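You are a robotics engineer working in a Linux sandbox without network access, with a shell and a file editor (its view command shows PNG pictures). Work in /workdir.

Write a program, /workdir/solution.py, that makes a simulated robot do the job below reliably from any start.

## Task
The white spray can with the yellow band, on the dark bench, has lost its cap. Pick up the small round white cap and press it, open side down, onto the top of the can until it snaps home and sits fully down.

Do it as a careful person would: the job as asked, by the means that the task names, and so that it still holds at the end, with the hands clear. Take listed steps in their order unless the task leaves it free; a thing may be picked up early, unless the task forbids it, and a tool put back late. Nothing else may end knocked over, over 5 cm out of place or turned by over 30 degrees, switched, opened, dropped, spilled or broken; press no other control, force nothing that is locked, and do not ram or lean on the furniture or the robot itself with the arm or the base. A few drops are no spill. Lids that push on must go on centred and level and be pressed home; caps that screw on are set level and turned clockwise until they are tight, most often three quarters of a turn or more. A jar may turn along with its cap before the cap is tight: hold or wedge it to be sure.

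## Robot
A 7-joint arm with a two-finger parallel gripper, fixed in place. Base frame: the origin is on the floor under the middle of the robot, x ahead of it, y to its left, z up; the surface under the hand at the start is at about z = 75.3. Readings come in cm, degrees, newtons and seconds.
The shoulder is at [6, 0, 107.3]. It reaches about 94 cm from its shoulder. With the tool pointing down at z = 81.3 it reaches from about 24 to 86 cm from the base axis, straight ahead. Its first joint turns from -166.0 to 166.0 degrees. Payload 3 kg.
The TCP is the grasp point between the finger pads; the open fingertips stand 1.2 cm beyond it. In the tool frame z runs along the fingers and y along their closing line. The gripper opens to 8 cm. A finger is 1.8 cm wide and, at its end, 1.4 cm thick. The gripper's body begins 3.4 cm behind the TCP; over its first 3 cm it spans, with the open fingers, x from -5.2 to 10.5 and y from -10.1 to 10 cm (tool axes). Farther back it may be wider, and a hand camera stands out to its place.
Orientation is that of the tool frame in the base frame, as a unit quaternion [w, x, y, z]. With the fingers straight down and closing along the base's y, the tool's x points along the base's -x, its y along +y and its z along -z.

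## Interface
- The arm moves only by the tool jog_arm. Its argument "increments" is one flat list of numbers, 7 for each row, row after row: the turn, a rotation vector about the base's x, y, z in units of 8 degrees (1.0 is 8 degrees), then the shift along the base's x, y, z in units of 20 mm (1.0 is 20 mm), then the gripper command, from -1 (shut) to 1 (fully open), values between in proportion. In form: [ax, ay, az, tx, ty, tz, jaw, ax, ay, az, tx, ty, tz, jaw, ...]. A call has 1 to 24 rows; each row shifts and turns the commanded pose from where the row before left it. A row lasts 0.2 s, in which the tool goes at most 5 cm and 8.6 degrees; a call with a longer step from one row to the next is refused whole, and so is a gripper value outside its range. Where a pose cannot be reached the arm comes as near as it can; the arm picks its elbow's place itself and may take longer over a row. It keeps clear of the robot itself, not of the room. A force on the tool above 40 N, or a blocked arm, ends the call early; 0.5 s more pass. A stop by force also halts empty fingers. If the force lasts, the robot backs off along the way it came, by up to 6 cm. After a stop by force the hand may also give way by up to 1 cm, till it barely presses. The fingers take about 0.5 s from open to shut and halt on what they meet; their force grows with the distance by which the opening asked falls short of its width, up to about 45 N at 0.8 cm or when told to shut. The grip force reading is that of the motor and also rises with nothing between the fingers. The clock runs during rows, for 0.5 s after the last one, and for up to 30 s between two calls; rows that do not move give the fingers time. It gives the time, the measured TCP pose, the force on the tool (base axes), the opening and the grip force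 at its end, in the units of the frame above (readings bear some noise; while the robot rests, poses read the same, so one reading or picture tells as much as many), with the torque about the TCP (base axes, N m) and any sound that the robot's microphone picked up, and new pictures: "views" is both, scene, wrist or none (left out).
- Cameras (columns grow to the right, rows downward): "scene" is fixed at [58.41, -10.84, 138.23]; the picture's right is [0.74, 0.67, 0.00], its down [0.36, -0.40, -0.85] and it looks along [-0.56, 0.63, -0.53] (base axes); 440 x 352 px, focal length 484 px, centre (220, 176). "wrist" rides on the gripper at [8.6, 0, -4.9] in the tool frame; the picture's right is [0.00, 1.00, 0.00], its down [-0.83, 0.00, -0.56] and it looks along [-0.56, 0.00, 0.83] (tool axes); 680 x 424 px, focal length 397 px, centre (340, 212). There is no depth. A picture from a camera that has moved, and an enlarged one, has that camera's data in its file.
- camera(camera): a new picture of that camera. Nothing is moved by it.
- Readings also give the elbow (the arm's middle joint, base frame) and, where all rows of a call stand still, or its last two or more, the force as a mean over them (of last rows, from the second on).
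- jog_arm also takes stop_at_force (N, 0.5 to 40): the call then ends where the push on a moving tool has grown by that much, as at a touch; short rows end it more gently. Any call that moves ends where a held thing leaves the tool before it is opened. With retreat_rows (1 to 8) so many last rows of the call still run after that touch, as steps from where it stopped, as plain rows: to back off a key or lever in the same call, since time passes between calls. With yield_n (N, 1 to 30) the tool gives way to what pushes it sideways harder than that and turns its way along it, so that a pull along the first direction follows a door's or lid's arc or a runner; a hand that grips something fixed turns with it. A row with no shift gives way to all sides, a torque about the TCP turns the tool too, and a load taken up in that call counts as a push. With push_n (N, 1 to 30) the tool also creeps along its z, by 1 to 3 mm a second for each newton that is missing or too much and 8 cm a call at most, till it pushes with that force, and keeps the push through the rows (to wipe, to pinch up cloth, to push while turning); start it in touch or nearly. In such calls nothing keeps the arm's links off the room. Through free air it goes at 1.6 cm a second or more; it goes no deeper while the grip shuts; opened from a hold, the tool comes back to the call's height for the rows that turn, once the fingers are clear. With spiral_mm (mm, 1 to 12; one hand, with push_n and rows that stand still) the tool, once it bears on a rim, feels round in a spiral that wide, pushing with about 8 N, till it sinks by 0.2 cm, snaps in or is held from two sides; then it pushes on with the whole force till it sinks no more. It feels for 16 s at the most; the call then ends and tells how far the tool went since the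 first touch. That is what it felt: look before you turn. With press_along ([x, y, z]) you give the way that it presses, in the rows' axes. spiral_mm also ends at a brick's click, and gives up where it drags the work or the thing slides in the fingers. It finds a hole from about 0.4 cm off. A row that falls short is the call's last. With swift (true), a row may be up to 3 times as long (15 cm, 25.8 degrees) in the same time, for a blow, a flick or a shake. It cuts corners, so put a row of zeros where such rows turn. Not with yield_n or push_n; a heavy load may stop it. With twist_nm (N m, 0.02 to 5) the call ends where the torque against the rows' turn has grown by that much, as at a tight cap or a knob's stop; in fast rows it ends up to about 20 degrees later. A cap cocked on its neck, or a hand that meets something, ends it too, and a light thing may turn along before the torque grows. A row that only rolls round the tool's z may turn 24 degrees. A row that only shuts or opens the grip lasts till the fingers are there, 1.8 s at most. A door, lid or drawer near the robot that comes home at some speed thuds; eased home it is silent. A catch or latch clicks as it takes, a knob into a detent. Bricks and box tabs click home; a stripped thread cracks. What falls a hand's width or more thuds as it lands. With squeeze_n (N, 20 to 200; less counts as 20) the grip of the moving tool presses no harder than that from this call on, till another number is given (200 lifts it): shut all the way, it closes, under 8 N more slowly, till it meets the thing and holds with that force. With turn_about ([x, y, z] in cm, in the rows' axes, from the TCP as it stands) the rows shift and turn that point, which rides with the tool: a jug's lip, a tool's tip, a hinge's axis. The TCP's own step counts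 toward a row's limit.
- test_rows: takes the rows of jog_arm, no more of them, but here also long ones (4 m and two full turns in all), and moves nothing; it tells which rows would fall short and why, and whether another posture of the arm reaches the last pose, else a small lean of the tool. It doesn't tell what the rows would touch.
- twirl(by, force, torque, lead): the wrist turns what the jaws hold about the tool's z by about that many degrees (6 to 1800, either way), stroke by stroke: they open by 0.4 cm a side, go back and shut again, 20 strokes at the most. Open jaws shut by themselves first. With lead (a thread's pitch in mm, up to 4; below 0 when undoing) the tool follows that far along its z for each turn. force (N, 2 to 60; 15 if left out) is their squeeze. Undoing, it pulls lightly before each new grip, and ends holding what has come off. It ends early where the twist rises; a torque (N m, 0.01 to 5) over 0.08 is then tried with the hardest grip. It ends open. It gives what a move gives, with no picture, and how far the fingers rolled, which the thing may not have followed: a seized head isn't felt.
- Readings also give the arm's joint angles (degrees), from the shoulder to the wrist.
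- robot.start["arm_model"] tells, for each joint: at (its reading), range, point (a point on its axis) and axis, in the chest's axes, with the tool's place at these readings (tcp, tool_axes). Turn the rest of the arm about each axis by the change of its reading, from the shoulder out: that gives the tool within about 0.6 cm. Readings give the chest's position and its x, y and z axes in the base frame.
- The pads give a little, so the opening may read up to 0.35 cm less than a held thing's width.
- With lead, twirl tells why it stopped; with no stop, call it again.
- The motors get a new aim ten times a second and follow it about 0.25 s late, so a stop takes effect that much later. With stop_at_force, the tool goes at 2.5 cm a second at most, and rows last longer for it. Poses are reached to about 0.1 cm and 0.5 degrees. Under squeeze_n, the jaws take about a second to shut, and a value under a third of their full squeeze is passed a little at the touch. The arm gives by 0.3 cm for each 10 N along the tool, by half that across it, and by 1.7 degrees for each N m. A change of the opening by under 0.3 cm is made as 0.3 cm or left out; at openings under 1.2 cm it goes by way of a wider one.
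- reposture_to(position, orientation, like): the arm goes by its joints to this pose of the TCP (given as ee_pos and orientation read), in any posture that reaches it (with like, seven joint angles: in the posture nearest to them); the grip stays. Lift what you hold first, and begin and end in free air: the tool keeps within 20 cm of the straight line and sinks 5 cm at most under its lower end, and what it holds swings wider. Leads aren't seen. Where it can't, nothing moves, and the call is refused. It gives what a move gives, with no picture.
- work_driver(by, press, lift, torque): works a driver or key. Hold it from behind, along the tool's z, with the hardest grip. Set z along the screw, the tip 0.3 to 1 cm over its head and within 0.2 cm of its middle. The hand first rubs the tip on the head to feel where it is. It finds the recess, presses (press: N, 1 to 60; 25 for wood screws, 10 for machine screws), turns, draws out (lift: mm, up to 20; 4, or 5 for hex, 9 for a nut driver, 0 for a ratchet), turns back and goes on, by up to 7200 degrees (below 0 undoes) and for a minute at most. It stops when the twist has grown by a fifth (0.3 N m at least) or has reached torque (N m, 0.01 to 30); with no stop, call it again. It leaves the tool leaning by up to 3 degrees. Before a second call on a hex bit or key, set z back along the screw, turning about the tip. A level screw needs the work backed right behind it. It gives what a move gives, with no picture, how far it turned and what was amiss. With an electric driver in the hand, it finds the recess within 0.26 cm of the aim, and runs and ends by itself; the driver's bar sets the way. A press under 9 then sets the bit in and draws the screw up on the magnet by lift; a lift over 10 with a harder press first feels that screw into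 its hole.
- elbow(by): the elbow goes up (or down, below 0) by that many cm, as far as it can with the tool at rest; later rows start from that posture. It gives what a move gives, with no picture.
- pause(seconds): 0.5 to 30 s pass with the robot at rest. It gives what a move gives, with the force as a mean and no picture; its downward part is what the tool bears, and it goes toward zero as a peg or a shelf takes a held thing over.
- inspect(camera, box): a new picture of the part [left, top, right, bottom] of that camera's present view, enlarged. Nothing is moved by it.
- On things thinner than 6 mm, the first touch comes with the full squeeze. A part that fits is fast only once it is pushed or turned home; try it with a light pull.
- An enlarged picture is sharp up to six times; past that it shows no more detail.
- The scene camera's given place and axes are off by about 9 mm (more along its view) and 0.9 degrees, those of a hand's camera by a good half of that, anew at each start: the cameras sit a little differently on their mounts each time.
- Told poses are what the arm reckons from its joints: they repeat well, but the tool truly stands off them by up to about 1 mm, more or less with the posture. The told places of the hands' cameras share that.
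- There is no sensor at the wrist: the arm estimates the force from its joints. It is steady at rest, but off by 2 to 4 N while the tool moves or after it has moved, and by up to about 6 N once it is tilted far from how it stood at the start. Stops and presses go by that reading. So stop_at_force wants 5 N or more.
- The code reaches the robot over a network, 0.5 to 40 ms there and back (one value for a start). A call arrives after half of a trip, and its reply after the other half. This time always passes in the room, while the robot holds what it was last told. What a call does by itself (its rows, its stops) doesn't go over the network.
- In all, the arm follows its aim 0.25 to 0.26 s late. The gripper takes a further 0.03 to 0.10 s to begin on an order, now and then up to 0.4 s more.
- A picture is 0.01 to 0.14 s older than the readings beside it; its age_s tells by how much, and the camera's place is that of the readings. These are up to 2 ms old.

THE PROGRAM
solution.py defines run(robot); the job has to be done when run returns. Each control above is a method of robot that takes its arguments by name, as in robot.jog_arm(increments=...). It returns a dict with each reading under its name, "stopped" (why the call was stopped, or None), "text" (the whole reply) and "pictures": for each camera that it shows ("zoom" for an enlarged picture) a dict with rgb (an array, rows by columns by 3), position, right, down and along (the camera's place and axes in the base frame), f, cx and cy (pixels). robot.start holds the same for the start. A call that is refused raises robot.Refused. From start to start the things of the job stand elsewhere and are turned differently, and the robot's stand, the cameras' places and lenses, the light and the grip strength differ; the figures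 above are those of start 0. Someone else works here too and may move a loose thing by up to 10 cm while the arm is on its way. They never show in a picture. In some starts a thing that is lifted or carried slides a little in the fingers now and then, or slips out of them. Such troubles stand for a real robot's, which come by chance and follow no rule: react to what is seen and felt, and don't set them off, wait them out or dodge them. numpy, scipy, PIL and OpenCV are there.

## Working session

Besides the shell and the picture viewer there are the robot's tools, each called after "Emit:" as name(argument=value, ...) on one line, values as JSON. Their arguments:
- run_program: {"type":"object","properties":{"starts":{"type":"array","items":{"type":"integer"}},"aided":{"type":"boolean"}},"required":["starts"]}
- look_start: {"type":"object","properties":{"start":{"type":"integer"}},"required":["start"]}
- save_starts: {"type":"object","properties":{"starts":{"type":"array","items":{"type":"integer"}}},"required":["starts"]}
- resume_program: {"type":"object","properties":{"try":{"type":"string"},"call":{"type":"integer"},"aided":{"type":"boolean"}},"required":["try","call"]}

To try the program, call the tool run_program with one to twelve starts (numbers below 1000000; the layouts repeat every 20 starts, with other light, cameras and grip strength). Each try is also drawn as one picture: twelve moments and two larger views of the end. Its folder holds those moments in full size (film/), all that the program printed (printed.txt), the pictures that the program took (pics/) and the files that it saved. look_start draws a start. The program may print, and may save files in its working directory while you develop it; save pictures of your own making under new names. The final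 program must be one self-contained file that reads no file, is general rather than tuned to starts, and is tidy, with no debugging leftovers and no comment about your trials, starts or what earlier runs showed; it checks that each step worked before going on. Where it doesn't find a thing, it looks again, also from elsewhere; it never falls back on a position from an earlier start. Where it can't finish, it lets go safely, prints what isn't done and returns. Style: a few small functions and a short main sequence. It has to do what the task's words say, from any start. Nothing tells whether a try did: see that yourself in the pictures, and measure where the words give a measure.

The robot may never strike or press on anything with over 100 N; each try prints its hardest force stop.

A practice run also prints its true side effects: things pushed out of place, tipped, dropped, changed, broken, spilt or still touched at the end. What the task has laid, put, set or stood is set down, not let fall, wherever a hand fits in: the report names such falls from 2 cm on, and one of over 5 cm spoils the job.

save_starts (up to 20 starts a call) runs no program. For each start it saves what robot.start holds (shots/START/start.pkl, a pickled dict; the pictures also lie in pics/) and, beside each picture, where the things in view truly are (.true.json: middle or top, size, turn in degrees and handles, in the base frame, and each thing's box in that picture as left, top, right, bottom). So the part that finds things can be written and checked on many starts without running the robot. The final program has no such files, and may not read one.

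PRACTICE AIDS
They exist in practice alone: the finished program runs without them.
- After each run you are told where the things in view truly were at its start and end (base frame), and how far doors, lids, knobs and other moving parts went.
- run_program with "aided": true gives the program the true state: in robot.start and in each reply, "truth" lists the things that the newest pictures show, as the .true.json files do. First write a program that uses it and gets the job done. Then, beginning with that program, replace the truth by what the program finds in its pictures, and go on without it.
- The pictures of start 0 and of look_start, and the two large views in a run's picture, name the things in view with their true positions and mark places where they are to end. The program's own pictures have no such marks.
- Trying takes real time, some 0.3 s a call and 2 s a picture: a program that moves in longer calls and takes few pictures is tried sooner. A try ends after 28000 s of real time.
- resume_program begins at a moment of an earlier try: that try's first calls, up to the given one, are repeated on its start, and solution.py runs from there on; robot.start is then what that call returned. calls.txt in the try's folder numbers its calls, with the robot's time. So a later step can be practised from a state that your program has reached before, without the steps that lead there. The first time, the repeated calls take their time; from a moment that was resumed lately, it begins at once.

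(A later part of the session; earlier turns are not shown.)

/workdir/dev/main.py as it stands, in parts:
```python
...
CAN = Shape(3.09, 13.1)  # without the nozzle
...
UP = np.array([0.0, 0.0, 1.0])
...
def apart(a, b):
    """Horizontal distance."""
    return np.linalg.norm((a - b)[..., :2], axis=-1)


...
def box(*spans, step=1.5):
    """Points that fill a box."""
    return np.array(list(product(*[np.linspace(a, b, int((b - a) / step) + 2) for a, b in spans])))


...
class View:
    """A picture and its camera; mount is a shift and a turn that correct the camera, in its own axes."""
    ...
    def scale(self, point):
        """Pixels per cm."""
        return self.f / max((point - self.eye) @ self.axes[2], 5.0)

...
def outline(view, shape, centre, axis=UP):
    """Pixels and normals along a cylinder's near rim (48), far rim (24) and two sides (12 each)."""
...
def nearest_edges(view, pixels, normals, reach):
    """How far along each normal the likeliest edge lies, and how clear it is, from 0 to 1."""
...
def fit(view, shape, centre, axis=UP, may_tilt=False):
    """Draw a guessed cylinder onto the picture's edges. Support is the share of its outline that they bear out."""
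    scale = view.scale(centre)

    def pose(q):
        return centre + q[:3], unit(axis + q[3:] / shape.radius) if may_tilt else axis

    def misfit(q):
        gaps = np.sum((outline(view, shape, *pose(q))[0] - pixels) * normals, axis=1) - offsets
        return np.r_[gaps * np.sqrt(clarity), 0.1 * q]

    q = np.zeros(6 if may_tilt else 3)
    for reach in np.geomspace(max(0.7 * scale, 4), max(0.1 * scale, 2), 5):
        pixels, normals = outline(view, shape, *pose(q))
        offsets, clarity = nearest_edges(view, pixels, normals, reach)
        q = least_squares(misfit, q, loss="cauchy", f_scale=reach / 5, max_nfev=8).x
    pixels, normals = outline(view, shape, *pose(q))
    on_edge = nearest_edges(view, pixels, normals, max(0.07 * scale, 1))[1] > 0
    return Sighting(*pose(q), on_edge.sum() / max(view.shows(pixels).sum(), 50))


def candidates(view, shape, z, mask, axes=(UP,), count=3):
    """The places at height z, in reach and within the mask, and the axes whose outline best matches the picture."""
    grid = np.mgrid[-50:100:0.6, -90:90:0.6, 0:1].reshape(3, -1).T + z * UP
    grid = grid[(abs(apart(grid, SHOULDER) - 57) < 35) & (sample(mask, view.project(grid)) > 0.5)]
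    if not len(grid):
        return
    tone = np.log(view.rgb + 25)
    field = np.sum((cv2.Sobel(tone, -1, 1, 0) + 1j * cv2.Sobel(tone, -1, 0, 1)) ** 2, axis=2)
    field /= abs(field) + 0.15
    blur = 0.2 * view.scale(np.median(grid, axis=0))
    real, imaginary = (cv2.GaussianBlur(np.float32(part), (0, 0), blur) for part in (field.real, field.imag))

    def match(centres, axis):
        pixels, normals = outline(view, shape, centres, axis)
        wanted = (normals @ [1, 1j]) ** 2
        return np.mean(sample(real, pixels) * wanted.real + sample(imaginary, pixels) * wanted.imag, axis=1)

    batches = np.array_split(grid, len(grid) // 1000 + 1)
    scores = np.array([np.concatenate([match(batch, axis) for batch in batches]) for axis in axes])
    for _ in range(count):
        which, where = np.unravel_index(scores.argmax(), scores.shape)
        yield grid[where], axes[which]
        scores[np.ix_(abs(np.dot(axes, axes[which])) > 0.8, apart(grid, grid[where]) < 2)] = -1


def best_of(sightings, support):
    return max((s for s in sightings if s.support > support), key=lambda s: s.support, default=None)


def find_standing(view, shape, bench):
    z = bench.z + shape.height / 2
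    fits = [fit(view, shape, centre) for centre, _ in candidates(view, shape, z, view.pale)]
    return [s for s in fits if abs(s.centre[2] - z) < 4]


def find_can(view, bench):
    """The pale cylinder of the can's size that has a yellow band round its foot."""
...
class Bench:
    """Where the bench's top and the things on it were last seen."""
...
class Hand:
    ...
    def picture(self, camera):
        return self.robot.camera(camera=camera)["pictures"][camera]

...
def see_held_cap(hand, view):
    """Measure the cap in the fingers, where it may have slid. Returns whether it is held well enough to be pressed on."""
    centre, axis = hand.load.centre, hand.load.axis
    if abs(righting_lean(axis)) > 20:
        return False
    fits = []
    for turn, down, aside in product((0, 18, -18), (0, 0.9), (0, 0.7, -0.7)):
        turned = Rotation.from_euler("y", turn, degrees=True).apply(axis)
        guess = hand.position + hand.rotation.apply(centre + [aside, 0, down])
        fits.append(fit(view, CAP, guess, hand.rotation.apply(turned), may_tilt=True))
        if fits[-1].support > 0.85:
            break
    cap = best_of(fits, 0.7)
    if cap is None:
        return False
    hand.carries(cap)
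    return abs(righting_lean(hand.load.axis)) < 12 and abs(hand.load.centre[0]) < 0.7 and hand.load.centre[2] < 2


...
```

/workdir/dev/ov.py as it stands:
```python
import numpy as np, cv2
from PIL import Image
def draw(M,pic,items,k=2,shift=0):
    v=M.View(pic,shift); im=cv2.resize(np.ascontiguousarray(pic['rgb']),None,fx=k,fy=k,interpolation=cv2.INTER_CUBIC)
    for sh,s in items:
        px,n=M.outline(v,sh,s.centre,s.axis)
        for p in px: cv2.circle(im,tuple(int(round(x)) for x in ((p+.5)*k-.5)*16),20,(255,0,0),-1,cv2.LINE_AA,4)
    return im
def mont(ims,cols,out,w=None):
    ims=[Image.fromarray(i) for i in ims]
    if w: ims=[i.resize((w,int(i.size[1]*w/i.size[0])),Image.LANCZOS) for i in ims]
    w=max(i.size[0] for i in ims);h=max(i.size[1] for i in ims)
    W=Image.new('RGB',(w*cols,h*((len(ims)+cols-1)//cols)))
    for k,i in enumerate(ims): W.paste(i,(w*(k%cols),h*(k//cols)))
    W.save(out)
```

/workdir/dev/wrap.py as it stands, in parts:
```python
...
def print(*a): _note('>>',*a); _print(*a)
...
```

View /workdir/pics/a.png

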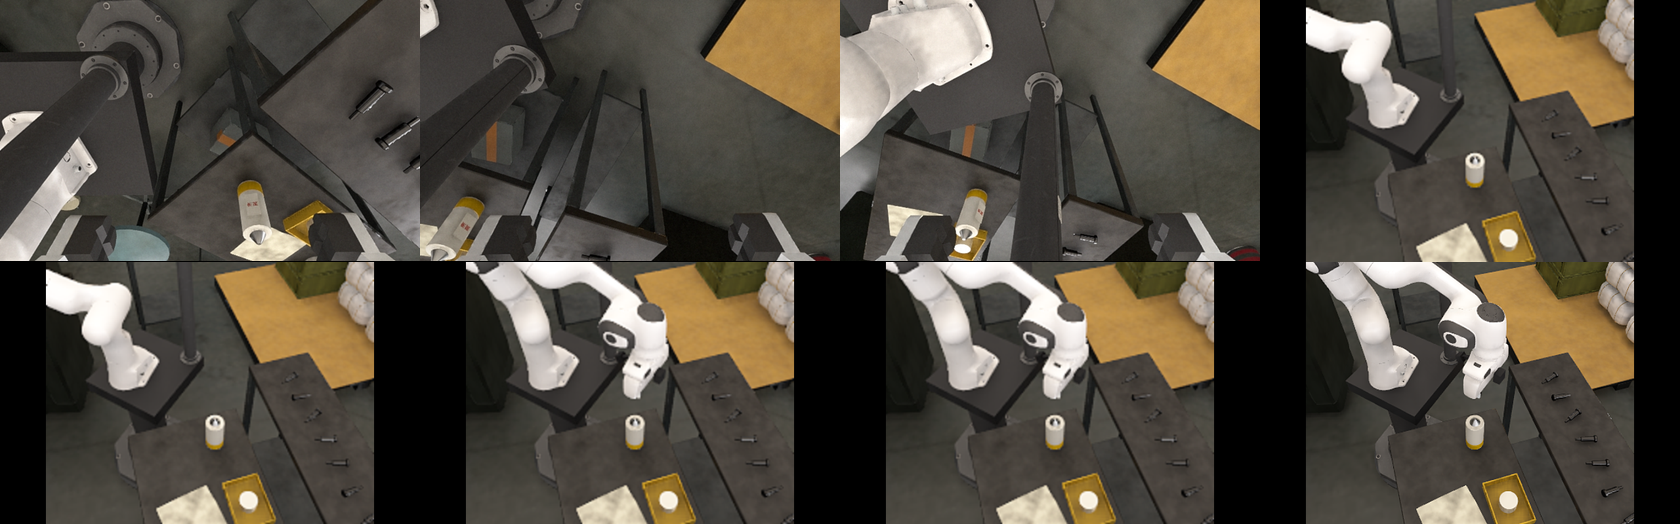

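```bash
cd /workdir && grep -h "find_can" runs/008_start*/trace.txt | awk '{print $NF}' | sort | uniq -c | tr '\n' ' ' | tr -s ' '; cat > dev/t3.py <<'EOF'
import sys,pickle; sys.path.insert(0,'/workdir/dev')
import main as M
from ov import *
ims=[]
for r,c in (('008_start24',3),('008_start24',6),('008_start31',3),('008_start22',10)):
    L=pickle.load(open(f'/workdir/runs/{r}/log.pkl','rb'))
    while 'wrist' not in L[c][2].get('pictures',{}): c+=1
    rep=L[c][2]; pic=rep['pictures']['wrist']; v=M.View(pic)
    t=[t for t in rep['truth'] if t['name']=='spray can'][0]
    fits=[M.fit(v,M.CAN,np.array(t['centre'])+[0,0,dz-1.2]) for dz in (-1,0,1)]
    print(r,[(f.centre.round(2),round(f.support,2)) for f in fits])
    s=M.best_of(fits,0)
    k=3; im=cv2.resize(np.ascontiguousarray(pic['rgb']),None,fx=k,fy=k,interpolation=cv2.INTER_CUBIC)
    px,n=M.outline(v,M.CAN,s.centre); on=M.nearest_edges(v,px,n,max(0.07*v.scale(s.centre),1))[1]>0
    for p,o in zip(px,on): cv2.circle(im,tuple(int(round(x)) for x in ((p+.5)*k-.5)*16),36,(0,160,0) if o else (255,0,0),-1,cv2.LINE_AA,4)
    m=(px.mean(0)*k).astype(int); ims.append(np.ascontiguousarray(im[max(m[1]-400,0):m[1]+360,m[0]-280:m[0]+280]))
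mont(ims,4,'/workdir/pics/a.png',450)
EOF
python3 dev/t3.py
```

```text
 1 0.61 1 0.62 2 0.64 4 0.66 4 0.67 2 0.69 3 0.73 5 0.74 2 0.75 4 0.76 2 0.77 3 0.78 4 0.79 2 0.80 4 0.81 3 0.82 3 0.84 2 0.86 6 0.88 5 0.89 4 0.90 6 0.91 10 0.92 10 0.93 24 0.94 19 0.95 26 0.96 21 0.97 30 0.98 21 0.99 3 1.00 103 None 008_start24 [(array([24.91, 43.91, 80.96]), np.float64(0.41)), (array([24.97, 43.66, 83.34]), np.float64(0.79)), (array([24.98, 43.66, 83.33]), np.float64(0.79))]
008_start24 [(array([24.89, 43.61, 83.28]), np.float64(0.57)), (array([24.89, 43.62, 83.28]), np.float64(0.58)), (array([24.89, 43.61, 83.29]), np.float64(0.58))]
008_start31 [(array([29.78, 28.08, 80.29]), np.float64(0.29)), (array([29.73, 28.56, 81.44]), np.float64(0.91)), (array([29.73, 28.56, 81.44]), np.float64(0.9))]
008_start22 [(array([20.  , 32.83, 81.13]), np.float64(0.96)), (array([20.  , 32.83, 81.14]), np.float64(0.96)), (array([20.04, 32.81, 84.51]), np.float64(0.49))]
```

View /workdir/pics/a.png

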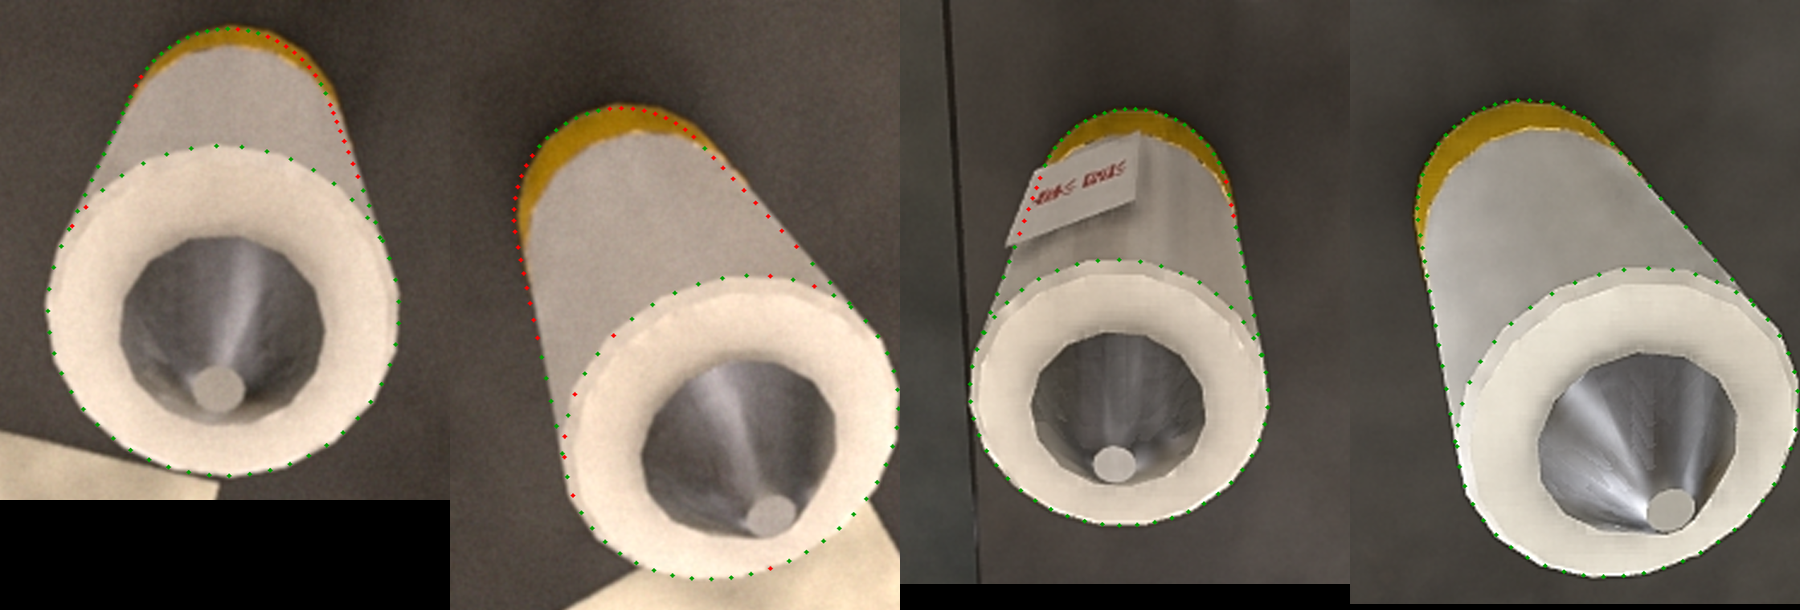

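```bash
cd /workdir && cp dev/main.py dev/main_v2.py && python3 - <<'EOF'
import re
s=open('dev/main.py').read()
def rep(a,b):
    global s
    assert s.count(a)==1,(s.count(a),a)
    s=s.replace(a,b)
rep('''def candidates(view, shape, z, mask, axes=(UP,), count=3):
    """The places at height z, in reach and within the mask, and the axes whose outline best matches the picture."""
    grid = np.mgrid[-50:100:0.6, -90:90:0.6, 0:1].reshape(3, -1).T + z * UP
''','''def candidates(view, shape, heights, mask, axes=(UP,), count=3):
    """The places, in reach and within the mask, and the axes whose outline best matches the picture."""
    grid = np.stack(np.meshgrid(np.r_[-50:100:0.6], np.r_[-90:90:0.6], heights), axis=-1).reshape(-1, 3)
''')
rep('''    z = bench.z + shape.height / 2
    fits = [fit(view, shape, centre) for centre, _ in candidates(view, shape, z, view.pale)]
    return [s for s in fits if abs(s.centre[2] - z) < 4]
''','''    z = bench.z + shape.height / 2
    guesses = candidates(view, shape, z + np.linspace(-2.4, 2.4, 5), view.pale)
    fits = [fit(view, shape, centre, may_tilt=True) for centre, _ in guesses]
    return [s for s in fits if abs(s.centre[2] - z) < 4.5 and s.axis[2] > 0.99]
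''')
open('dev/main.py','w').write(s)
EOF
cat > dev/t4.py <<'EOF'
import sys,pickle,glob,time; sys.path.insert(0,'/workdir/dev')
import os; os.environ['OMP_NUM_THREADS']='1'
import main as M, numpy as np
from multiprocessing import Pool
np.set_printoptions(precision=2,suppress=True,linewidth=200)
def solve(pics,variant,m0):
    bench=M.Bench(); mount=m0.copy(); stiff=np.repeat([0.1,7.0],3); sup=[]
    for it in range(3):
        rows,seen=[np.c_[np.zeros((6,3)),np.diag(stiff)]],[-stiff*(mount-m0)]
        for v in (M.View(p,mount) for p in pics):
            if it==0:
                s=M.find_can(v,bench)
                if s is None: return None
                sup.append(s.support)
            else: s=M.fit(v,M.CAN,sol[:3],may_tilt=variant!='up')
            ends={'up':[0],'mid':[0],'both':[.5,-.5],'top':[.5]}[variant]
            for e in ends:
                p=s.centre+e*M.CAN.height*s.axis; w=1 if e>=0 else .5
                rows.append(w*np.c_[np.eye(3),-v.axes.T,-np.cross(v.axes,p-v.eye).T]); seen.append(w*(p-e*M.CAN.height*M.UP))
        sol,mis=np.linalg.lstsq(np.vstack(rows),np.concatenate(seen),rcond=None)[:2]
        mount=mount+sol[3:]
    return sol[:3],mount,mis[0],min(sup)
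def job(d):
    L=pickle.load(open(d+'/log.pkl','rb'))
    W=[i for i,(n,k,r) in enumerate(L) if n=='camera' and k['camera']=='wrist']
    j=[a for a in range(len(W)-1) if W[a+1]==W[a]+1][0]+1
    pics=[L[i][2]['pictures']['wrist'] for i in W[j:j+4]]
    t=[t for t in L[W[j]][2]['truth'] if t['name']=='spray can'][0]
    c=np.r_[t['centre'][:2],t['foot_top_z'][0]+6.55]
    rng=np.random.default_rng(int(d.split('start')[1])); o={}
    for var in ('up','mid','both','top'):
        r=solve(pics,var,np.r_[rng.normal(0,.4,3),rng.normal(0,.008,3)]*float(sys.argv[1]))
        o[var]=np.r_[r[0]-c,r[2],r[3]] if r else np.full(5,np.nan)
    return o
if __name__=='__main__':
    D=sorted(glob.glob('/workdir/runs/00[78]_*')); D=[d for d in D if not d.endswith('29')]
    R=Pool(8).map(job,D)
    for var in R[0]:
        A=np.array([r[var] for r in R]); print(var,'fails',np.isnan(A[:,0]).sum(),'mean',np.nanmean(A,0),'sd',np.nanstd(A,0).round(3)*10,'max',np.nanmax(abs(A),0),'minsup',np.nanmin(A[:,4]))
EOF
nproc; time python3 dev/t4.py 0; python3 dev/t4.py 1
```

```text
2
up fails 0 mean [ 0.01  0.01 -0.07  0.01  0.94] sd [0.45 0.62 0.45 0.06 0.22] max [0.09 0.15 0.13 0.03 0.98] minsup 0.90625
mid fails 0 mean [ 0.    0.01 -0.05  0.01  0.94] sd [0.5  0.69 0.44 0.06 0.22] max [0.11 0.17 0.12 0.03 0.98] minsup 0.90625
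both fails 0 mean [ 0.    0.01 -0.06  0.01  0.94] sd [0.49 0.62 0.38 0.08 0.22] max [0.1  0.14 0.13 0.04 0.98] minsup 0.90625
top fails 0 mean [-0.    0.01 -0.08  0.01  0.94] sd [0.48 0.58 0.39 0.05 0.22] max [0.1  0.13 0.13 0.02 0.98] minsup 0.90625
up fails 3 mean [ 0.01  0.01 -0.08  0.02  0.94] sd [0.55 0.7  0.93 0.17 0.18] max [0.09 0.16 0.23 0.07 0.98] minsup 0.90625
mid fails 4 mean [-0.    0.04 -0.06  0.02  0.92] sd [0.5  0.53 0.65 0.09 0.78] max [0.1  0.12 0.21 0.03 0.98] minsup 0.6770833333333334
both fails 1 mean [ 0.    0.01 -0.06  0.02  0.95] sd [0.52 0.63 0.45 0.08 0.22] max [0.1  0.14 0.14 0.04 0.98] minsup 0.9166666666666666
top fails 4 mean [-0.    0.02 -0.08  0.02  0.92] sd [0.53 0.47 0.45 0.11 0.55] max [0.1  0.09 0.21 0.05 0.98] minsup 0.75
real	1m9.923s
user	2m15.654s
sys	0m1.983s
```

```bash
cd /workdir && cat > dev/t5.py <<'EOF'
import sys,pickle,glob,time; sys.path.insert(0,'/workdir/dev')
import os; os.environ['OMP_NUM_THREADS']='1'
import main as M, numpy as np
from multiprocessing import Pool
np.set_printoptions(precision=2,suppress=True,linewidth=200)
def job(d):
    L=pickle.load(open(d+'/log.pkl','rb'))
    W=[i for i,(n,k,r) in enumerate(L) if n=='camera' and k['camera']=='wrist']
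    j=[a for a in range(len(W)-1) if W[a+1]==W[a]+1][0]+1
    t=[t for t in L[W[j]][2]['truth'] if t['name']=='spray can'][0]
    c=np.r_[t['centre'][:2],t['foot_top_z'][0]+6.55]
    rng=np.random.default_rng(int(d.split('start')[1])); o=[]
    for i in W[j:j+4]*3:
        v=M.View(L[i][2]['pictures']['wrist'],np.r_[rng.normal(0,.4,3),rng.normal(0,.008,3)]); b=M.Bench()
        s=M.find_can(v,b); o.append(s.support if s else 0)
        if o[-1]<.8:
            ref=M.best_of([M.fit(v,M.CAN,c+q,may_tilt=True) for q in M.box((-.6,.6),(-.6,.6),(-1.5,1.5))],0)
            print(d[-8:],i,'ref',ref.centre[2].round(1),ref.axis,round(ref.support,2),[( g-ref.centre,round(M.fit(v,M.CAN,g,may_tilt=True).support,2).item()) for g,_ in M.candidates(v,M.CAN,81.85+np.linspace(-2.4,2.4,5),v.pale)][:2])
    return o
if __name__=='__main__':
    D=sorted(glob.glob('/workdir/runs/00[78]_*')); D=[d for d in D if not d.endswith('29')]
    R=np.array(Pool(2).map(job,D)); print((R<.8).sum(),R.size)
EOF
time python3 dev/t5.py
```

```text
_start10 6 ref 81.4 [0.01 0.   1.  ] 1.0 [(array([ 0.3 ,  0.6 , -0.78]), 0.54), (array([ 5.7 , 45.6 , -1.98]), 0.57)]
_start21 8 ref 82.1 [ 0.01 -0.01  1.  ] 1.0 [(array([ 0.27,  0.46, -0.29]), 0.56), (array([ 6.27, 20.86,  0.91]), 0.58)]
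_start22 6 ref 80.7 [0.01 0.01 1.  ] 1.0 [(array([ 0.24,  0.39, -0.02]), 0.7), (array([ 5.04, 38.79,  1.18]), 0.7)]
_start22 4 ref 81.0 [0.01 0.   1.  ] 0.99 [(array([ 0.33,  0.28, -0.31]), 0.73), (array([ 2.73,  6.28, -1.51]), 0.42)]
_start32 4 ref 81.5 [0.   0.01 1.  ] 0.99 [(array([ 0.32,  0.52, -0.89]), 0.67), (array([-1.48, -2.48,  2.71]), 0.34)]
_start19 10 ref 81.9 [-0.    0.01  1.  ] 0.99 [(array([-0.97,  0.23, -1.28]), 0.51), (array([-8.17,  4.43, -1.28]), 0.29)]
7_start8 6 ref 80.3 [ 0.02 -0.    1.  ] 1.0 [(array([ 0.83,  0.1 , -0.82]), 0.7), (array([17.03,  6.1 , -0.82]), 0.5)]
7_start8 4 ref 81.0 [0.   0.02 1.  ] 1.0 [(array([ 0.39,  0.2 , -0.32]), 0.69), (array([18.99,  5.6 ,  2.08]), 0.41)]
_start20 4 ref 80.0 [0. 0. 1.] 1.0 [(array([ 0.11,  0.28, -0.59]), 0.75), (array([ 2.51, 31.48, -0.59]), 0.42)]
_start20 4 ref 80.1 [-0.03 -0.03  1.  ] 0.76 [(array([ 0.25,  0.04, -0.63]), 0.76), (array([ 2.65,  4.24, -0.63]), 0.43)]
_start26 4 ref 80.4 [ 0.   -0.04  1.  ] 0.71 [(array([ 0.29, -0.03, -0.98]), 0.71), (array([ 4.49,  4.17, -0.98]), 0.33)]
_start26 10 ref 81.9 [0.   0.01 1.  ] 0.98 [(array([-0.32,  0.47, -2.47]), 0.49), (array([-0.32,  8.27, -1.27]), 0.25)]
_start26 6 ref 82.4 [0.   0.01 1.  ] 1.0 [(array([ 0.55,  0.15, -0.51]), 0.56), (array([7.75, 3.15, 0.69]), 0.44)]
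_start27 4 ref 82.3 [-0.01 -0.    1.  ] 0.93 [(array([-0.36,  0.52, -2.88]), 0.54), (array([ 0.84, -1.28,  0.72]), 0.29)]
_start27 10 ref 81.5 [-0.01 -0.02  1.  ] 0.94 [(array([-0.69,  0.39, -0.88]), 0.54), (array([ 1.11, -0.81,  1.52]), 0.59)]
_start34 4 ref 80.5 [ 0. -0.  1.] 0.98 [(array([ 0.3 ,  0.51, -1.09]), 0.62), (array([3.3 , 4.11, 3.71]), 0.31)]
16 192
real	0m50.062s
user	1m32.209s
sys	0m1.017s
```

```bash
cd /workdir && python3 - <<'EOF'
s=open('dev/main.py').read()
def rep(a,b):
    global s
    assert s.count(a)==1,(s.count(a),a)
    s=s.replace(a,b)
rep('''    scale = view.scale(centre)

    def pose''','''    scale = max(view.scale(centre + end * shape.height * axis) for end in (-0.5, 0.5))

    def pose''')
open('dev/main.py','w').write(s)
EOF
python3 dev/t5.py | cut -c1-200;  python3 - <<'EOF'
s=open('/workdir/dev/main.py').read()
def rep(a,b):
    global s
    assert s.count(a)==1,(s.count(a),a)
    s=s.replace(a,b)
rep('''[fit(view, shape, centre, may_tilt=True) for centre, _ in guesses]''','''[fit(view, shape, fit(view, shape, centre).centre, may_tilt=True) for centre, _ in guesses]''')
open('/workdir/dev/main.py','w').write(s)
EOF
python3 dev/t5.py | cut -c1-200
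```

```text
_start10 6 ref 81.4 [ 0.01 -0.    1.  ] 1.0 [(array([ 0.3 ,  0.6 , -0.79]), 0.7), (array([ 5.7 , 45.6 , -1.99]), 0.58)]
_start21 8 ref 82.1 [ 0.01 -0.01  1.  ] 1.0 [(array([ 0.27,  0.46, -0.29]), 0.77), (array([ 6.27, 20.86,  0.91]), 0.61)]
_start22 6 ref 80.7 [0.01 0.01 1.  ] 1.0 [(array([ 0.24,  0.39, -0.02]), 0.79), (array([ 5.04, 38.79,  1.18]), 0.7)]
_start22 4 ref 81.0 [0.01 0.   1.  ] 1.0 [(array([ 0.33,  0.28, -0.32]), 0.8), (array([ 2.73,  6.28, -1.52]), 0.42)]
_start32 4 ref 81.5 [0.   0.01 1.  ] 0.99 [(array([ 0.32,  0.52, -0.88]), 0.72), (array([-1.48, -2.48,  2.72]), 0.43)]
_start19 10 ref 81.9 [-0.    0.01  1.  ] 0.99 [(array([-0.97,  0.23, -1.28]), 0.55), (array([-8.17,  4.43, -1.28]), 0.39)]
7_start8 6 ref 80.3 [ 0.02 -0.    1.  ] 1.0 [(array([ 0.83,  0.1 , -0.82]), 0.8), (array([17.03,  6.1 , -0.82]), 0.5)]
7_start8 4 ref 81.0 [0.   0.02 1.  ] 1.0 [(array([ 0.39,  0.2 , -0.32]), 0.78), (array([18.99,  5.6 ,  2.08]), 0.42)]
_start20 4 ref 80.0 [0. 0. 1.] 1.0 [(array([ 0.11,  0.28, -0.59]), 0.78), (array([ 2.51, 31.48, -0.59]), 0.48)]
_start20 4 ref 80.1 [-0.03 -0.02  1.  ] 0.79 [(array([ 0.24,  0.04, -0.64]), 0.79), (array([ 2.64,  4.24, -0.64]), 0.41)]
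_start20 4 ref 79.8 [0.01 0.   1.  ] 1.0 [(array([ 0.07,  0.16, -0.37]), 0.78), (array([ 2.47, 30.76, -0.37]), 0.49)]
_start26 4 ref 80.4 [-0.   -0.03  1.  ] 0.8 [(array([ 0.23,  0.02, -0.95]), 0.76), (array([ 4.43,  4.22, -0.95]), 0.33)]
_start26 6 ref 82.4 [0.   0.01 1.  ] 1.0 [(array([ 0.55,  0.15, -0.52]), 0.74), (array([7.75, 3.15, 0.68]), 0.43)]
_start27 4 ref 82.3 [-0.01 -0.    1.  ] 0.95 [(array([-0.35,  0.53, -2.88]), 0.58), (array([ 0.85, -1.27,  0.72]), 0.67)]
_start34 4 ref 80.5 [ 0. -0.  1.] 0.99 [(array([ 0.3 ,  0.51, -1.09]), 0.67), (array([3.3 , 4.11, 3.71]), 0.36)]
15 192
_start27 4 ref 82.3 [-0.01 -0.    1.  ] 0.95 [(array([-0.35,  0.53, -2.88]), 0.58), (array([ 0.85, -1.27,  0.72]), 0.67)]
1 192
```

```bash
cd /workdir && python3 - <<'EOF'
s=open('dev/main.py').read()
def rep(a,b):
    global s
    assert s.count(a)==1,(s.count(a),a)
    s=s.replace(a,b)
rep('''    scale = max(view.scale(centre + end * shape.height * axis) for end in (-0.5, 0.5))
''','''    scale = view.scale(centre)
''')
rep('''    guesses = candidates(view, shape, z + np.linspace(-2.4, 2.4, 5), view.pale)
    fits = [fit(view, shape, fit(view, shape, centre).centre, may_tilt=True) for centre, _ in guesses]
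''','''    fits = []
    for centre, _ in candidates(view, shape, z + np.linspace(-2.4, 2.4, 5), view.pale):
        upright = best_of([fit(view, shape, centre + rise * UP) for rise in (0, 1.5, -1.5)], -1)
        fits.append(fit(view, shape, upright.centre, may_tilt=True))
''')
open('dev/main.py','w').write(s)
EOF
python3 dev/t5.py | cut -c1-200
cat > dev/t6.py <<'EOF'
import sys,pickle,glob,time,re; sys.path.insert(0,'/workdir/dev')
import os; os.environ['OMP_NUM_THREADS']='1'
import main as M, numpy as np
from multiprocessing import Pool
np.set_printoptions(precision=2,suppress=True,linewidth=200)
def job(d):
    L=pickle.load(open(d+'/log.pkl','rb')); tr=open(d+'/trace.txt').read()
    m=re.search(r'= calibrate (.*)',tr)
    if not m: return ''
    x=np.array([float(a) for a in re.findall(r'-?\d+\.\d*',m[1])]); mount=np.r_[x[:3],np.radians(x[3:6])]
    b=M.Bench(); b.can=x[6:9]; b.z=x[9]; o=[]
    for i,(n,k,r) in enumerate(L):
        if n=='camera' and k['camera']=='wrist' and i>12:
            v=M.View(r['pictures']['wrist'],mount); s=M.find_can(v,b); g=M.best_of(M.find_standing(v,M.MUG,b),0)
            held=abs(r['width']-5.7)<.5 if 'width' in r else ''
            o.append(f"{i}:"+(f"{s.support:.2f}/{np.linalg.norm((s.centre+6.55*s.axis-b.can)[:2]):.2f}" if s else '-')+(f" m{g.support:.2f}@{M.apart(g.centre,b.can):.0f}" if g and g.support>.55 else ''))
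    return d[-7:]+' '+' | '.join(o)
if __name__=='__main__':
    D=sorted(glob.glob('/workdir/runs/00[78]_*'))
    print('\n'.join(x for x in Pool(2).map(job,D) if x))
EOF
python3 dev/t6.py
```

```text
0 192
start10 13:- m0.88@44 | 17:- | 19:- m0.61@32 | 23:- | 26:1.00/0.13 m0.79@2 | 28:0.82/0.16 m0.59@3 | 41:0.75/0.08 m0.58@2
start13 13:- | 15:0.92/0.03 | 17:- m0.77@41 | 21:- m0.96@41 | 23:- | 27:- m0.92@41 | 29:0.97/0.02 m0.75@2 | 31:0.73/0.07 m0.65@2 | 44:0.70/0.03
start19 13:- m0.84@36 | 17:- m0.90@36 | 19:- | 23:- m0.86@36 | 26:0.94/0.06 m0.73@2 | 28:0.76/0.13 | 41:0.69/0.07
_start5 13:- m0.76@44 | 17:- m0.93@44 | 19:- | 23:- m0.91@44 | 26:0.94/0.02 m0.73@2 | 28:0.76/0.05 m0.56@2 | 41:0.70/0.07 m0.75@3
_start8 13:- m0.79@37 | 17:- m0.83@37 | 19:- | 23:- m0.84@37 | 25:0.99/0.09 m0.73@2 | 27:0.79/0.06 m0.56@2 | 40:0.73/0.09 m0.59@2
start21 15:- m0.88@42 | 19:- m0.88@42 | 21:- m0.59@24 | 28:- m0.86@42 | 32:- m0.96@42 | 34:- m0.59@24 | 38:- m0.90@42 | 40:0.99/0.02 m0.78@2 | 42:0.84/0.05 m0.61@2 | 56:0.74/0.08 m0.55@24
start22 13:- m0.78@46 | 17:- m0.59@56 | 19:- | 23:- m0.70@45 | 26:0.98/0.01 m0.76@2 | 28:0.81/0.03 m0.57@2 | 41:0.75/0.06
start23 13:- m0.81@40 | 17:- m0.90@40 | 19:- m0.61@17 | 23:- m0.89@40 | 25:0.97/0.05 m0.92@41 | 27:0.77/0.05 | 41:0.73/0.14 m0.96@40
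start26 13:- m0.79@43 | 17:- m0.88@43 | 19:- | 23:- m0.89@43 | 26:0.99/0.02 m0.98@42 | 28:0.79/0.02 | 40:0.70/0.09 m0.62@42
start27 13:- m0.80@54 | 17:- m0.84@54 | 19:- | 23:- m0.86@54 | 26:0.92/0.08 m0.74@2 | 28:0.73/0.04 | 40:0.69/0.13 m0.64@2
start31 13:- m0.80@47 | 17:- m0.93@47 | 19:- m0.74@34 | 23:- m0.91@47 | 25:0.94/0.02 m0.81@2 | 27:0.80/0.01 m0.58@2 | 41:0.72/0.12 m0.72@3
start32 13:- m0.83@51 | 17:- m0.87@51 | 19:- m0.61@29 | 23:- m0.88@51 | 26:0.99/0.02 m0.68@2 | 28:0.80/0.03 m0.55@2 | 41:0.70/0.09 m0.57@2
start34 13:- m0.77@40 | 17:- m0.93@40 | 19:- m0.66@29 | 23:- m0.92@40 | 26:0.96/0.03 m0.66@2 | 28:0.80/0.05 m0.58@2 | 40:0.75/0.07 m0.55@2
start35 13:- m0.81@38 | 17:- m0.91@38 | 19:- | 26:- m0.80@38 | 30:1.00/0.20 m0.72@4 | 32:- | 39:- m0.85@38 | 43:- m0.60@4 | 45:- | 49:- m0.60@4 | 52:0.97/0.04 m0.73@2 | 54:0.79/0.04 m0.58@2 | 67:0.73/0.06
```

```bash
cd /workdir && sed -n '/^#19 /,/^#53 /p' runs/008_start35/trace.txt | grep -v "test every\|tray_rim\|hollow\|find_can" | cut -c1-170; sed -n '/^#22 /,/^#29 /p' runs/008_start21/trace.txt | cut -c1-170
```

```text
#19 wrist [(can, 12.3, 54.5, 82.8, 0), (cap, 24.8, 65.4, 77.3, 0), (ray, 24.8, 65.4, 76.8, 0)]
#20 jog [8] t=22.8 p=[24.78, 65.25, 78.0] F=[0.2, -1.1, 0.5] w=7.0 
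#21 jog [30] t=24.1 p=[24.79, 65.26, 78.03] F=[-0.6, -1.3, -0.5] w=5.9 
#22 jog [] t=25.6 p=[24.84, 65.26, 91.43] F=[1.0, -0.5, -1.0] w=0.0 {stopped: stopped in row 6: the held thing left the tool; the commanded pose is }
#23 jog [30] t=27.1 p=[24.84, 65.27, 91.47] F=[1.0, -0.4, 0.3] w=7.04 
>> Setback: the cap slipped out of the fingers.
#24 jog [] t=28.0 p=[24.84, 65.22, 96.49] F=[0.2, -0.7, -1.1] w=7.04 
#25 jog [] t=29.1 p=[23.47, 60.45, 100.49] F=[0.4, -1.3, -0.9] w=7.04 
#26 wrist [(can, 12.3, 54.5, 82.8, 0), (cap, 23.2, 65.8, 77.3, 0), (ray, 24.8, 65.4, 76.8, 0)]
  = find_cap [23.22 65.75 77.43] [-0.  0.  1.] 0.99
  = choose_pose grasp the cap [23.22 65.75 78.23] yaw -232 lean -0 room 0.91 mug [47.35 70.09 79.71]
#28 jog [30] t=31.0 p=[23.49, 60.48, 100.5] F=[0.0, -0.4, -0.2] w=7.04 
#29 jog [] t=33.0 p=[23.26, 65.79, 96.5] F=[0.4, -1.0, -0.5] w=7.04 
#30 wrist [(can, 12.3, 54.5, 82.8, 0), (cap, 23.2, 65.8, 77.3, 0), (ray, 24.8, 65.4, 76.8, 0)]
#31 jog [] t=35.2 p=[23.25, 65.76, 83.19] F=[-0.2, -0.6, 0.7] w=7.04 
#32 wrist [(can, 12.3, 54.5, 82.8, 0), (cap, 23.2, 65.8, 77.3, 0), (ray, 24.8, 65.4, 76.8, 0)]
#33 jog [8] t=40.0 p=[23.23, 65.71, 78.21] F=[0.1, 0.1, 0.3] w=7.04 
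#34 jog [30] t=41.3 p=[23.23, 65.7, 78.21] F=[0.1, -0.1, 0.4] w=5.89 
#35 jog [] t=42.6 p=[23.25, 65.7, 88.14] F=[-0.2, -0.4, -0.3] w=0.0 {stopped: stopped in row 4: the held thing left the tool; the commanded pose is }
#36 jog [30] t=44.1 p=[23.24, 65.7, 88.17] F=[-0.4, -1.1, 0.5] w=7.02 
>> Setback: the cap slipped out of the fingers.
#37 jog [] t=45.2 p=[23.21, 65.68, 96.5] F=[-0.1, -0.6, 0.4] w=7.02 
#38 jog [] t=47.1 p=[21.85, 60.97, 100.54] F=[0.1, -0.3, 1.0] w=7.02 
#39 wrist [(can, 12.3, 54.5, 82.8, 0), (cap, 23.4, 65.8, 77.3, 0), (ray, 24.8, 65.4, 76.8, 0)]
  = find_cap [23.49 65.74 77.36] [-0.  0.  1.] 0.97
  = choose_pose grasp the cap [23.49 65.74 78.16] yaw -240 lean -0 room 0.84 mug [47.37 70.11 79.67]
#41 jog [30] t=49.0 p=[21.88, 60.98, 100.53] F=[0.5, -0.2, 0.8] w=7.02 
#42 jog [] t=50.8 p=[23.46, 65.79, 96.52] F=[0.4, -1.1, 0.9] w=7.02 
#43 wrist [(can, 12.3, 54.5, 82.8, 0), (cap, 23.4, 65.8, 77.3, 0), (ray, 24.8, 65.4, 76.8, 0)]
#44 jog [] t=53.0 p=[23.47, 65.75, 83.14] F=[0.2, -0.3, -0.1] w=7.02 
#45 wrist [(can, 12.3, 54.5, 82.8, 0), (cap, 23.4, 65.8, 77.3, 0), (ray, 24.8, 65.4, 76.8, 0)]
#46 jog [8] t=57.7 p=[23.42, 65.76, 78.05] F=[-0.1, 0.5, -0.1] w=7.02 
#47 jog [30] t=59.0 p=[23.42, 65.77, 78.06] F=[-0.3, 0.5, -0.1] w=5.89 
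#48 jog [] t=60.9 p=[23.51, 65.72, 96.46] F=[-0.7, -0.9, -1.3] w=5.89 
#49 wrist [(can, 12.3, 54.5, 82.8, 0), (cap, 23.5, 65.7, 95.7, 0), (ray, 24.8, 65.4, 76.8, 0)]
  = see_held_cap True [0.1  0.04 0.67] [ 0.01  0.   -1.  ] 0.96
#50 jog [] t=61.7 p=[23.47, 65.76, 96.43] F=[-0.2, -1.3, -0.6] w=5.89 
#51 jog [] t=63.4 p=[12.16, 54.46, 100.46] F=[0.0, -0.4, -0.5] w=5.89 
#52 wrist [(can, 12.3, 54.5, 82.8, 0), (cap, 12.2, 54.5, 99.7, 0), (ray, 24.8, 65.4, 76.8, 0)]
  = see_held_cap True [0.08 0.02 0.67] [ 0.01  0.01 -1.  ] 0.97
#53 jog [] t=65.0 p=[12.29, 54.57, 94.75] F=[-0.9, -0.5, -0.3] w=5.89 
#22 jog [8] t=24.5 p=[19.5, 69.98, 78.43] F=[-0.4, -1.0, 2.0] w=6.99 
#23 jog [30] t=26.1 p=[19.5, 69.98, 78.43] F=[-0.4, -1.0, 2.0] w=5.92 
#24 jog [] t=28.2 p=[19.49, 70.01, 93.63] F=[-1.1, -1.6, 2.1] w=2.69 {stopped: stopped in row 6: the held thing left the tool; the commanded pose is , heard: thud}
#25 jog [30] t=29.7 p=[19.52, 70.05, 93.67] F=[-0.7, -1.1, 2.0] w=6.96 
>> Setback: the cap slipped out of the fingers.
#26 jog [] t=30.6 p=[19.49, 69.99, 96.79] F=[0.0, -0.4, 0.7] w=6.96 
#27 jog [] t=31.7 p=[18.54, 65.05, 100.78] F=[-0.5, -0.6, 2.0] w=6.96 
#28 wrist [(can, 6.1, 53.9, 83.1, 0), (cap, 19.5, 70.2, 77.6, 0), (ray, 19.5, 70.0, 77.1, 0)]
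  = shows_hollow 0.022497103840506363
  = find_cap [19.42 70.13 77.6 ] [0.01 0.01 1.  ] 0.96
  = find_can None
  = find_tray_rim [19.42 69.98] [15.7 11.9]
#29 test every row is in reach
```

```bash
cd /workdir && for d in runs/00[78]_*; do echo -n "${d: -7} "; grep -h "see_held" $d/trace.txt | sed 's/  = see_held_cap True//; s/ \+/ /g' | tr '\n' '|'; echo; done | cut -c1-200
```

```text
start10  [-0.11 0.06 0.54] [-0. -0.01 -1. ] 0.98| [-0.1 0.05 0.53] [ 0.01 -0. -1. ] 1.00| [-0.1 0.04 0.57] [ 0.01 -0. -1. ] 1.00|
start13  [0.09 0.09 0.88] [ 0.02 0.01 -1. ] 0.97| [0.07 0.07 0.89] [ 0.02 0. -1. ] 0.99| [0.08 0.08 0.9 ] [ 0.02 0. -1. ] 0.99|
start19  [-0.04 0.03 0.62] [ 0.01 -0. -1. ] 0.95| [-0.01 0. 0.61] [ 0.01 0. -1. ] 0.95| [-0.04 -0.01 0.61] [ 0.01 -0. -1. ] 0.98|
_start5  [ 0.04 -0.01 0.66] [ 0.02 0. -1. ] 0.99| [-0. -0.01 0.64] [ 0.01 0. -1. ] 0.94| [0.03 0. 0.65] [ 0.02 0. -1. ] 0.96|
_start8  [-0.16 0.04 0.7 ] [-0.03 0.01 -1. ] 0.98| [-0.17 0.03 0.71] [ 0. 0.01 -1. ] 1.00| [-0.15 0.02 0.67] [ 0.01 0.01 -1. ] 0.99|
start20 
start21  [ 0.06 -0.05 0.73] [ 0.01 -0. -1. ] 0.92| [ 0.08 -0.07 0.74] [ 0. -0.01 -1. ] 0.86| [ 0.08 -0.09 0.69] [-0. -0.01 -1. ] 0.84|
start22  [ 0.19 -0.02 0.67] [-0.02 -0. -1. ] 0.98| [ 0.14 -0.01 0.7 ] [-0.02 -0. -1. ] 1.00| [ 0.17 -0.03 0.65] [-0.02 -0. -1. ] 1.00|
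start23  [-0.2 -0.1 0.68] [ 0.01 -0. -1. ] 0.99| [-0.2 -0.1 0.65] [ 0. -0. -1.] 1.00| [-0.21 -0.09 0.68] [ 0. -0. -1.] 0.99|
start24 
start26  [-0.05 -0.03 0.65] [ 0. -0. -1.] 0.99| [-0.02 -0.03 0.64] [ 0. -0. -1.] 0.99| [-0.04 -0.04 0.66] [ 0.01 -0. -1. ] 0.97|
start27  [0.1 0.07 0.7 ] [ 0.02 0. -1. ] 1.00| [0.14 0.04 0.72] [ 0.02 0. -1. ] 0.97| [0.12 0.03 0.69] [ 0.02 0. -1. ] 1.00|
start29 
start31  [ 0.02 -0.07 0.77] [-0.02 0. -1. ] 1.00| [-0.01 -0.01 0.79] [-0.02 0. -1. ] 0.98| [-0.01 -0.04 0.76] [-0.02 -0. -1. ] 0.98|
start32  [-0.06 0.01 0.64] [ 0.01 0. -1. ] 1.00| [-0.04 -0. 0.64] [ 0.01 0. -1. ] 0.98| [-0.06 0.02 0.67] [ 0.01 0. -1. ] 0.97|
start34  [0.02 0.04 0.78] [ 0.01 0. -1. ] 1.00| [0.02 0.02 0.79] [ 0.02 0. -1. ] 0.98| [0.05 0.04 0.81] [ 0.02 0. -1. ] 0.98|
start35  [0.1 0.04 0.67] [ 0.01 0. -1. ] 0.96| [0.08 0.02 0.67] [ 0.01 0.01 -1. ] 0.97| [0.06 0.06 0.64] [ 0.01 0.01 -1. ] 0.97|
```

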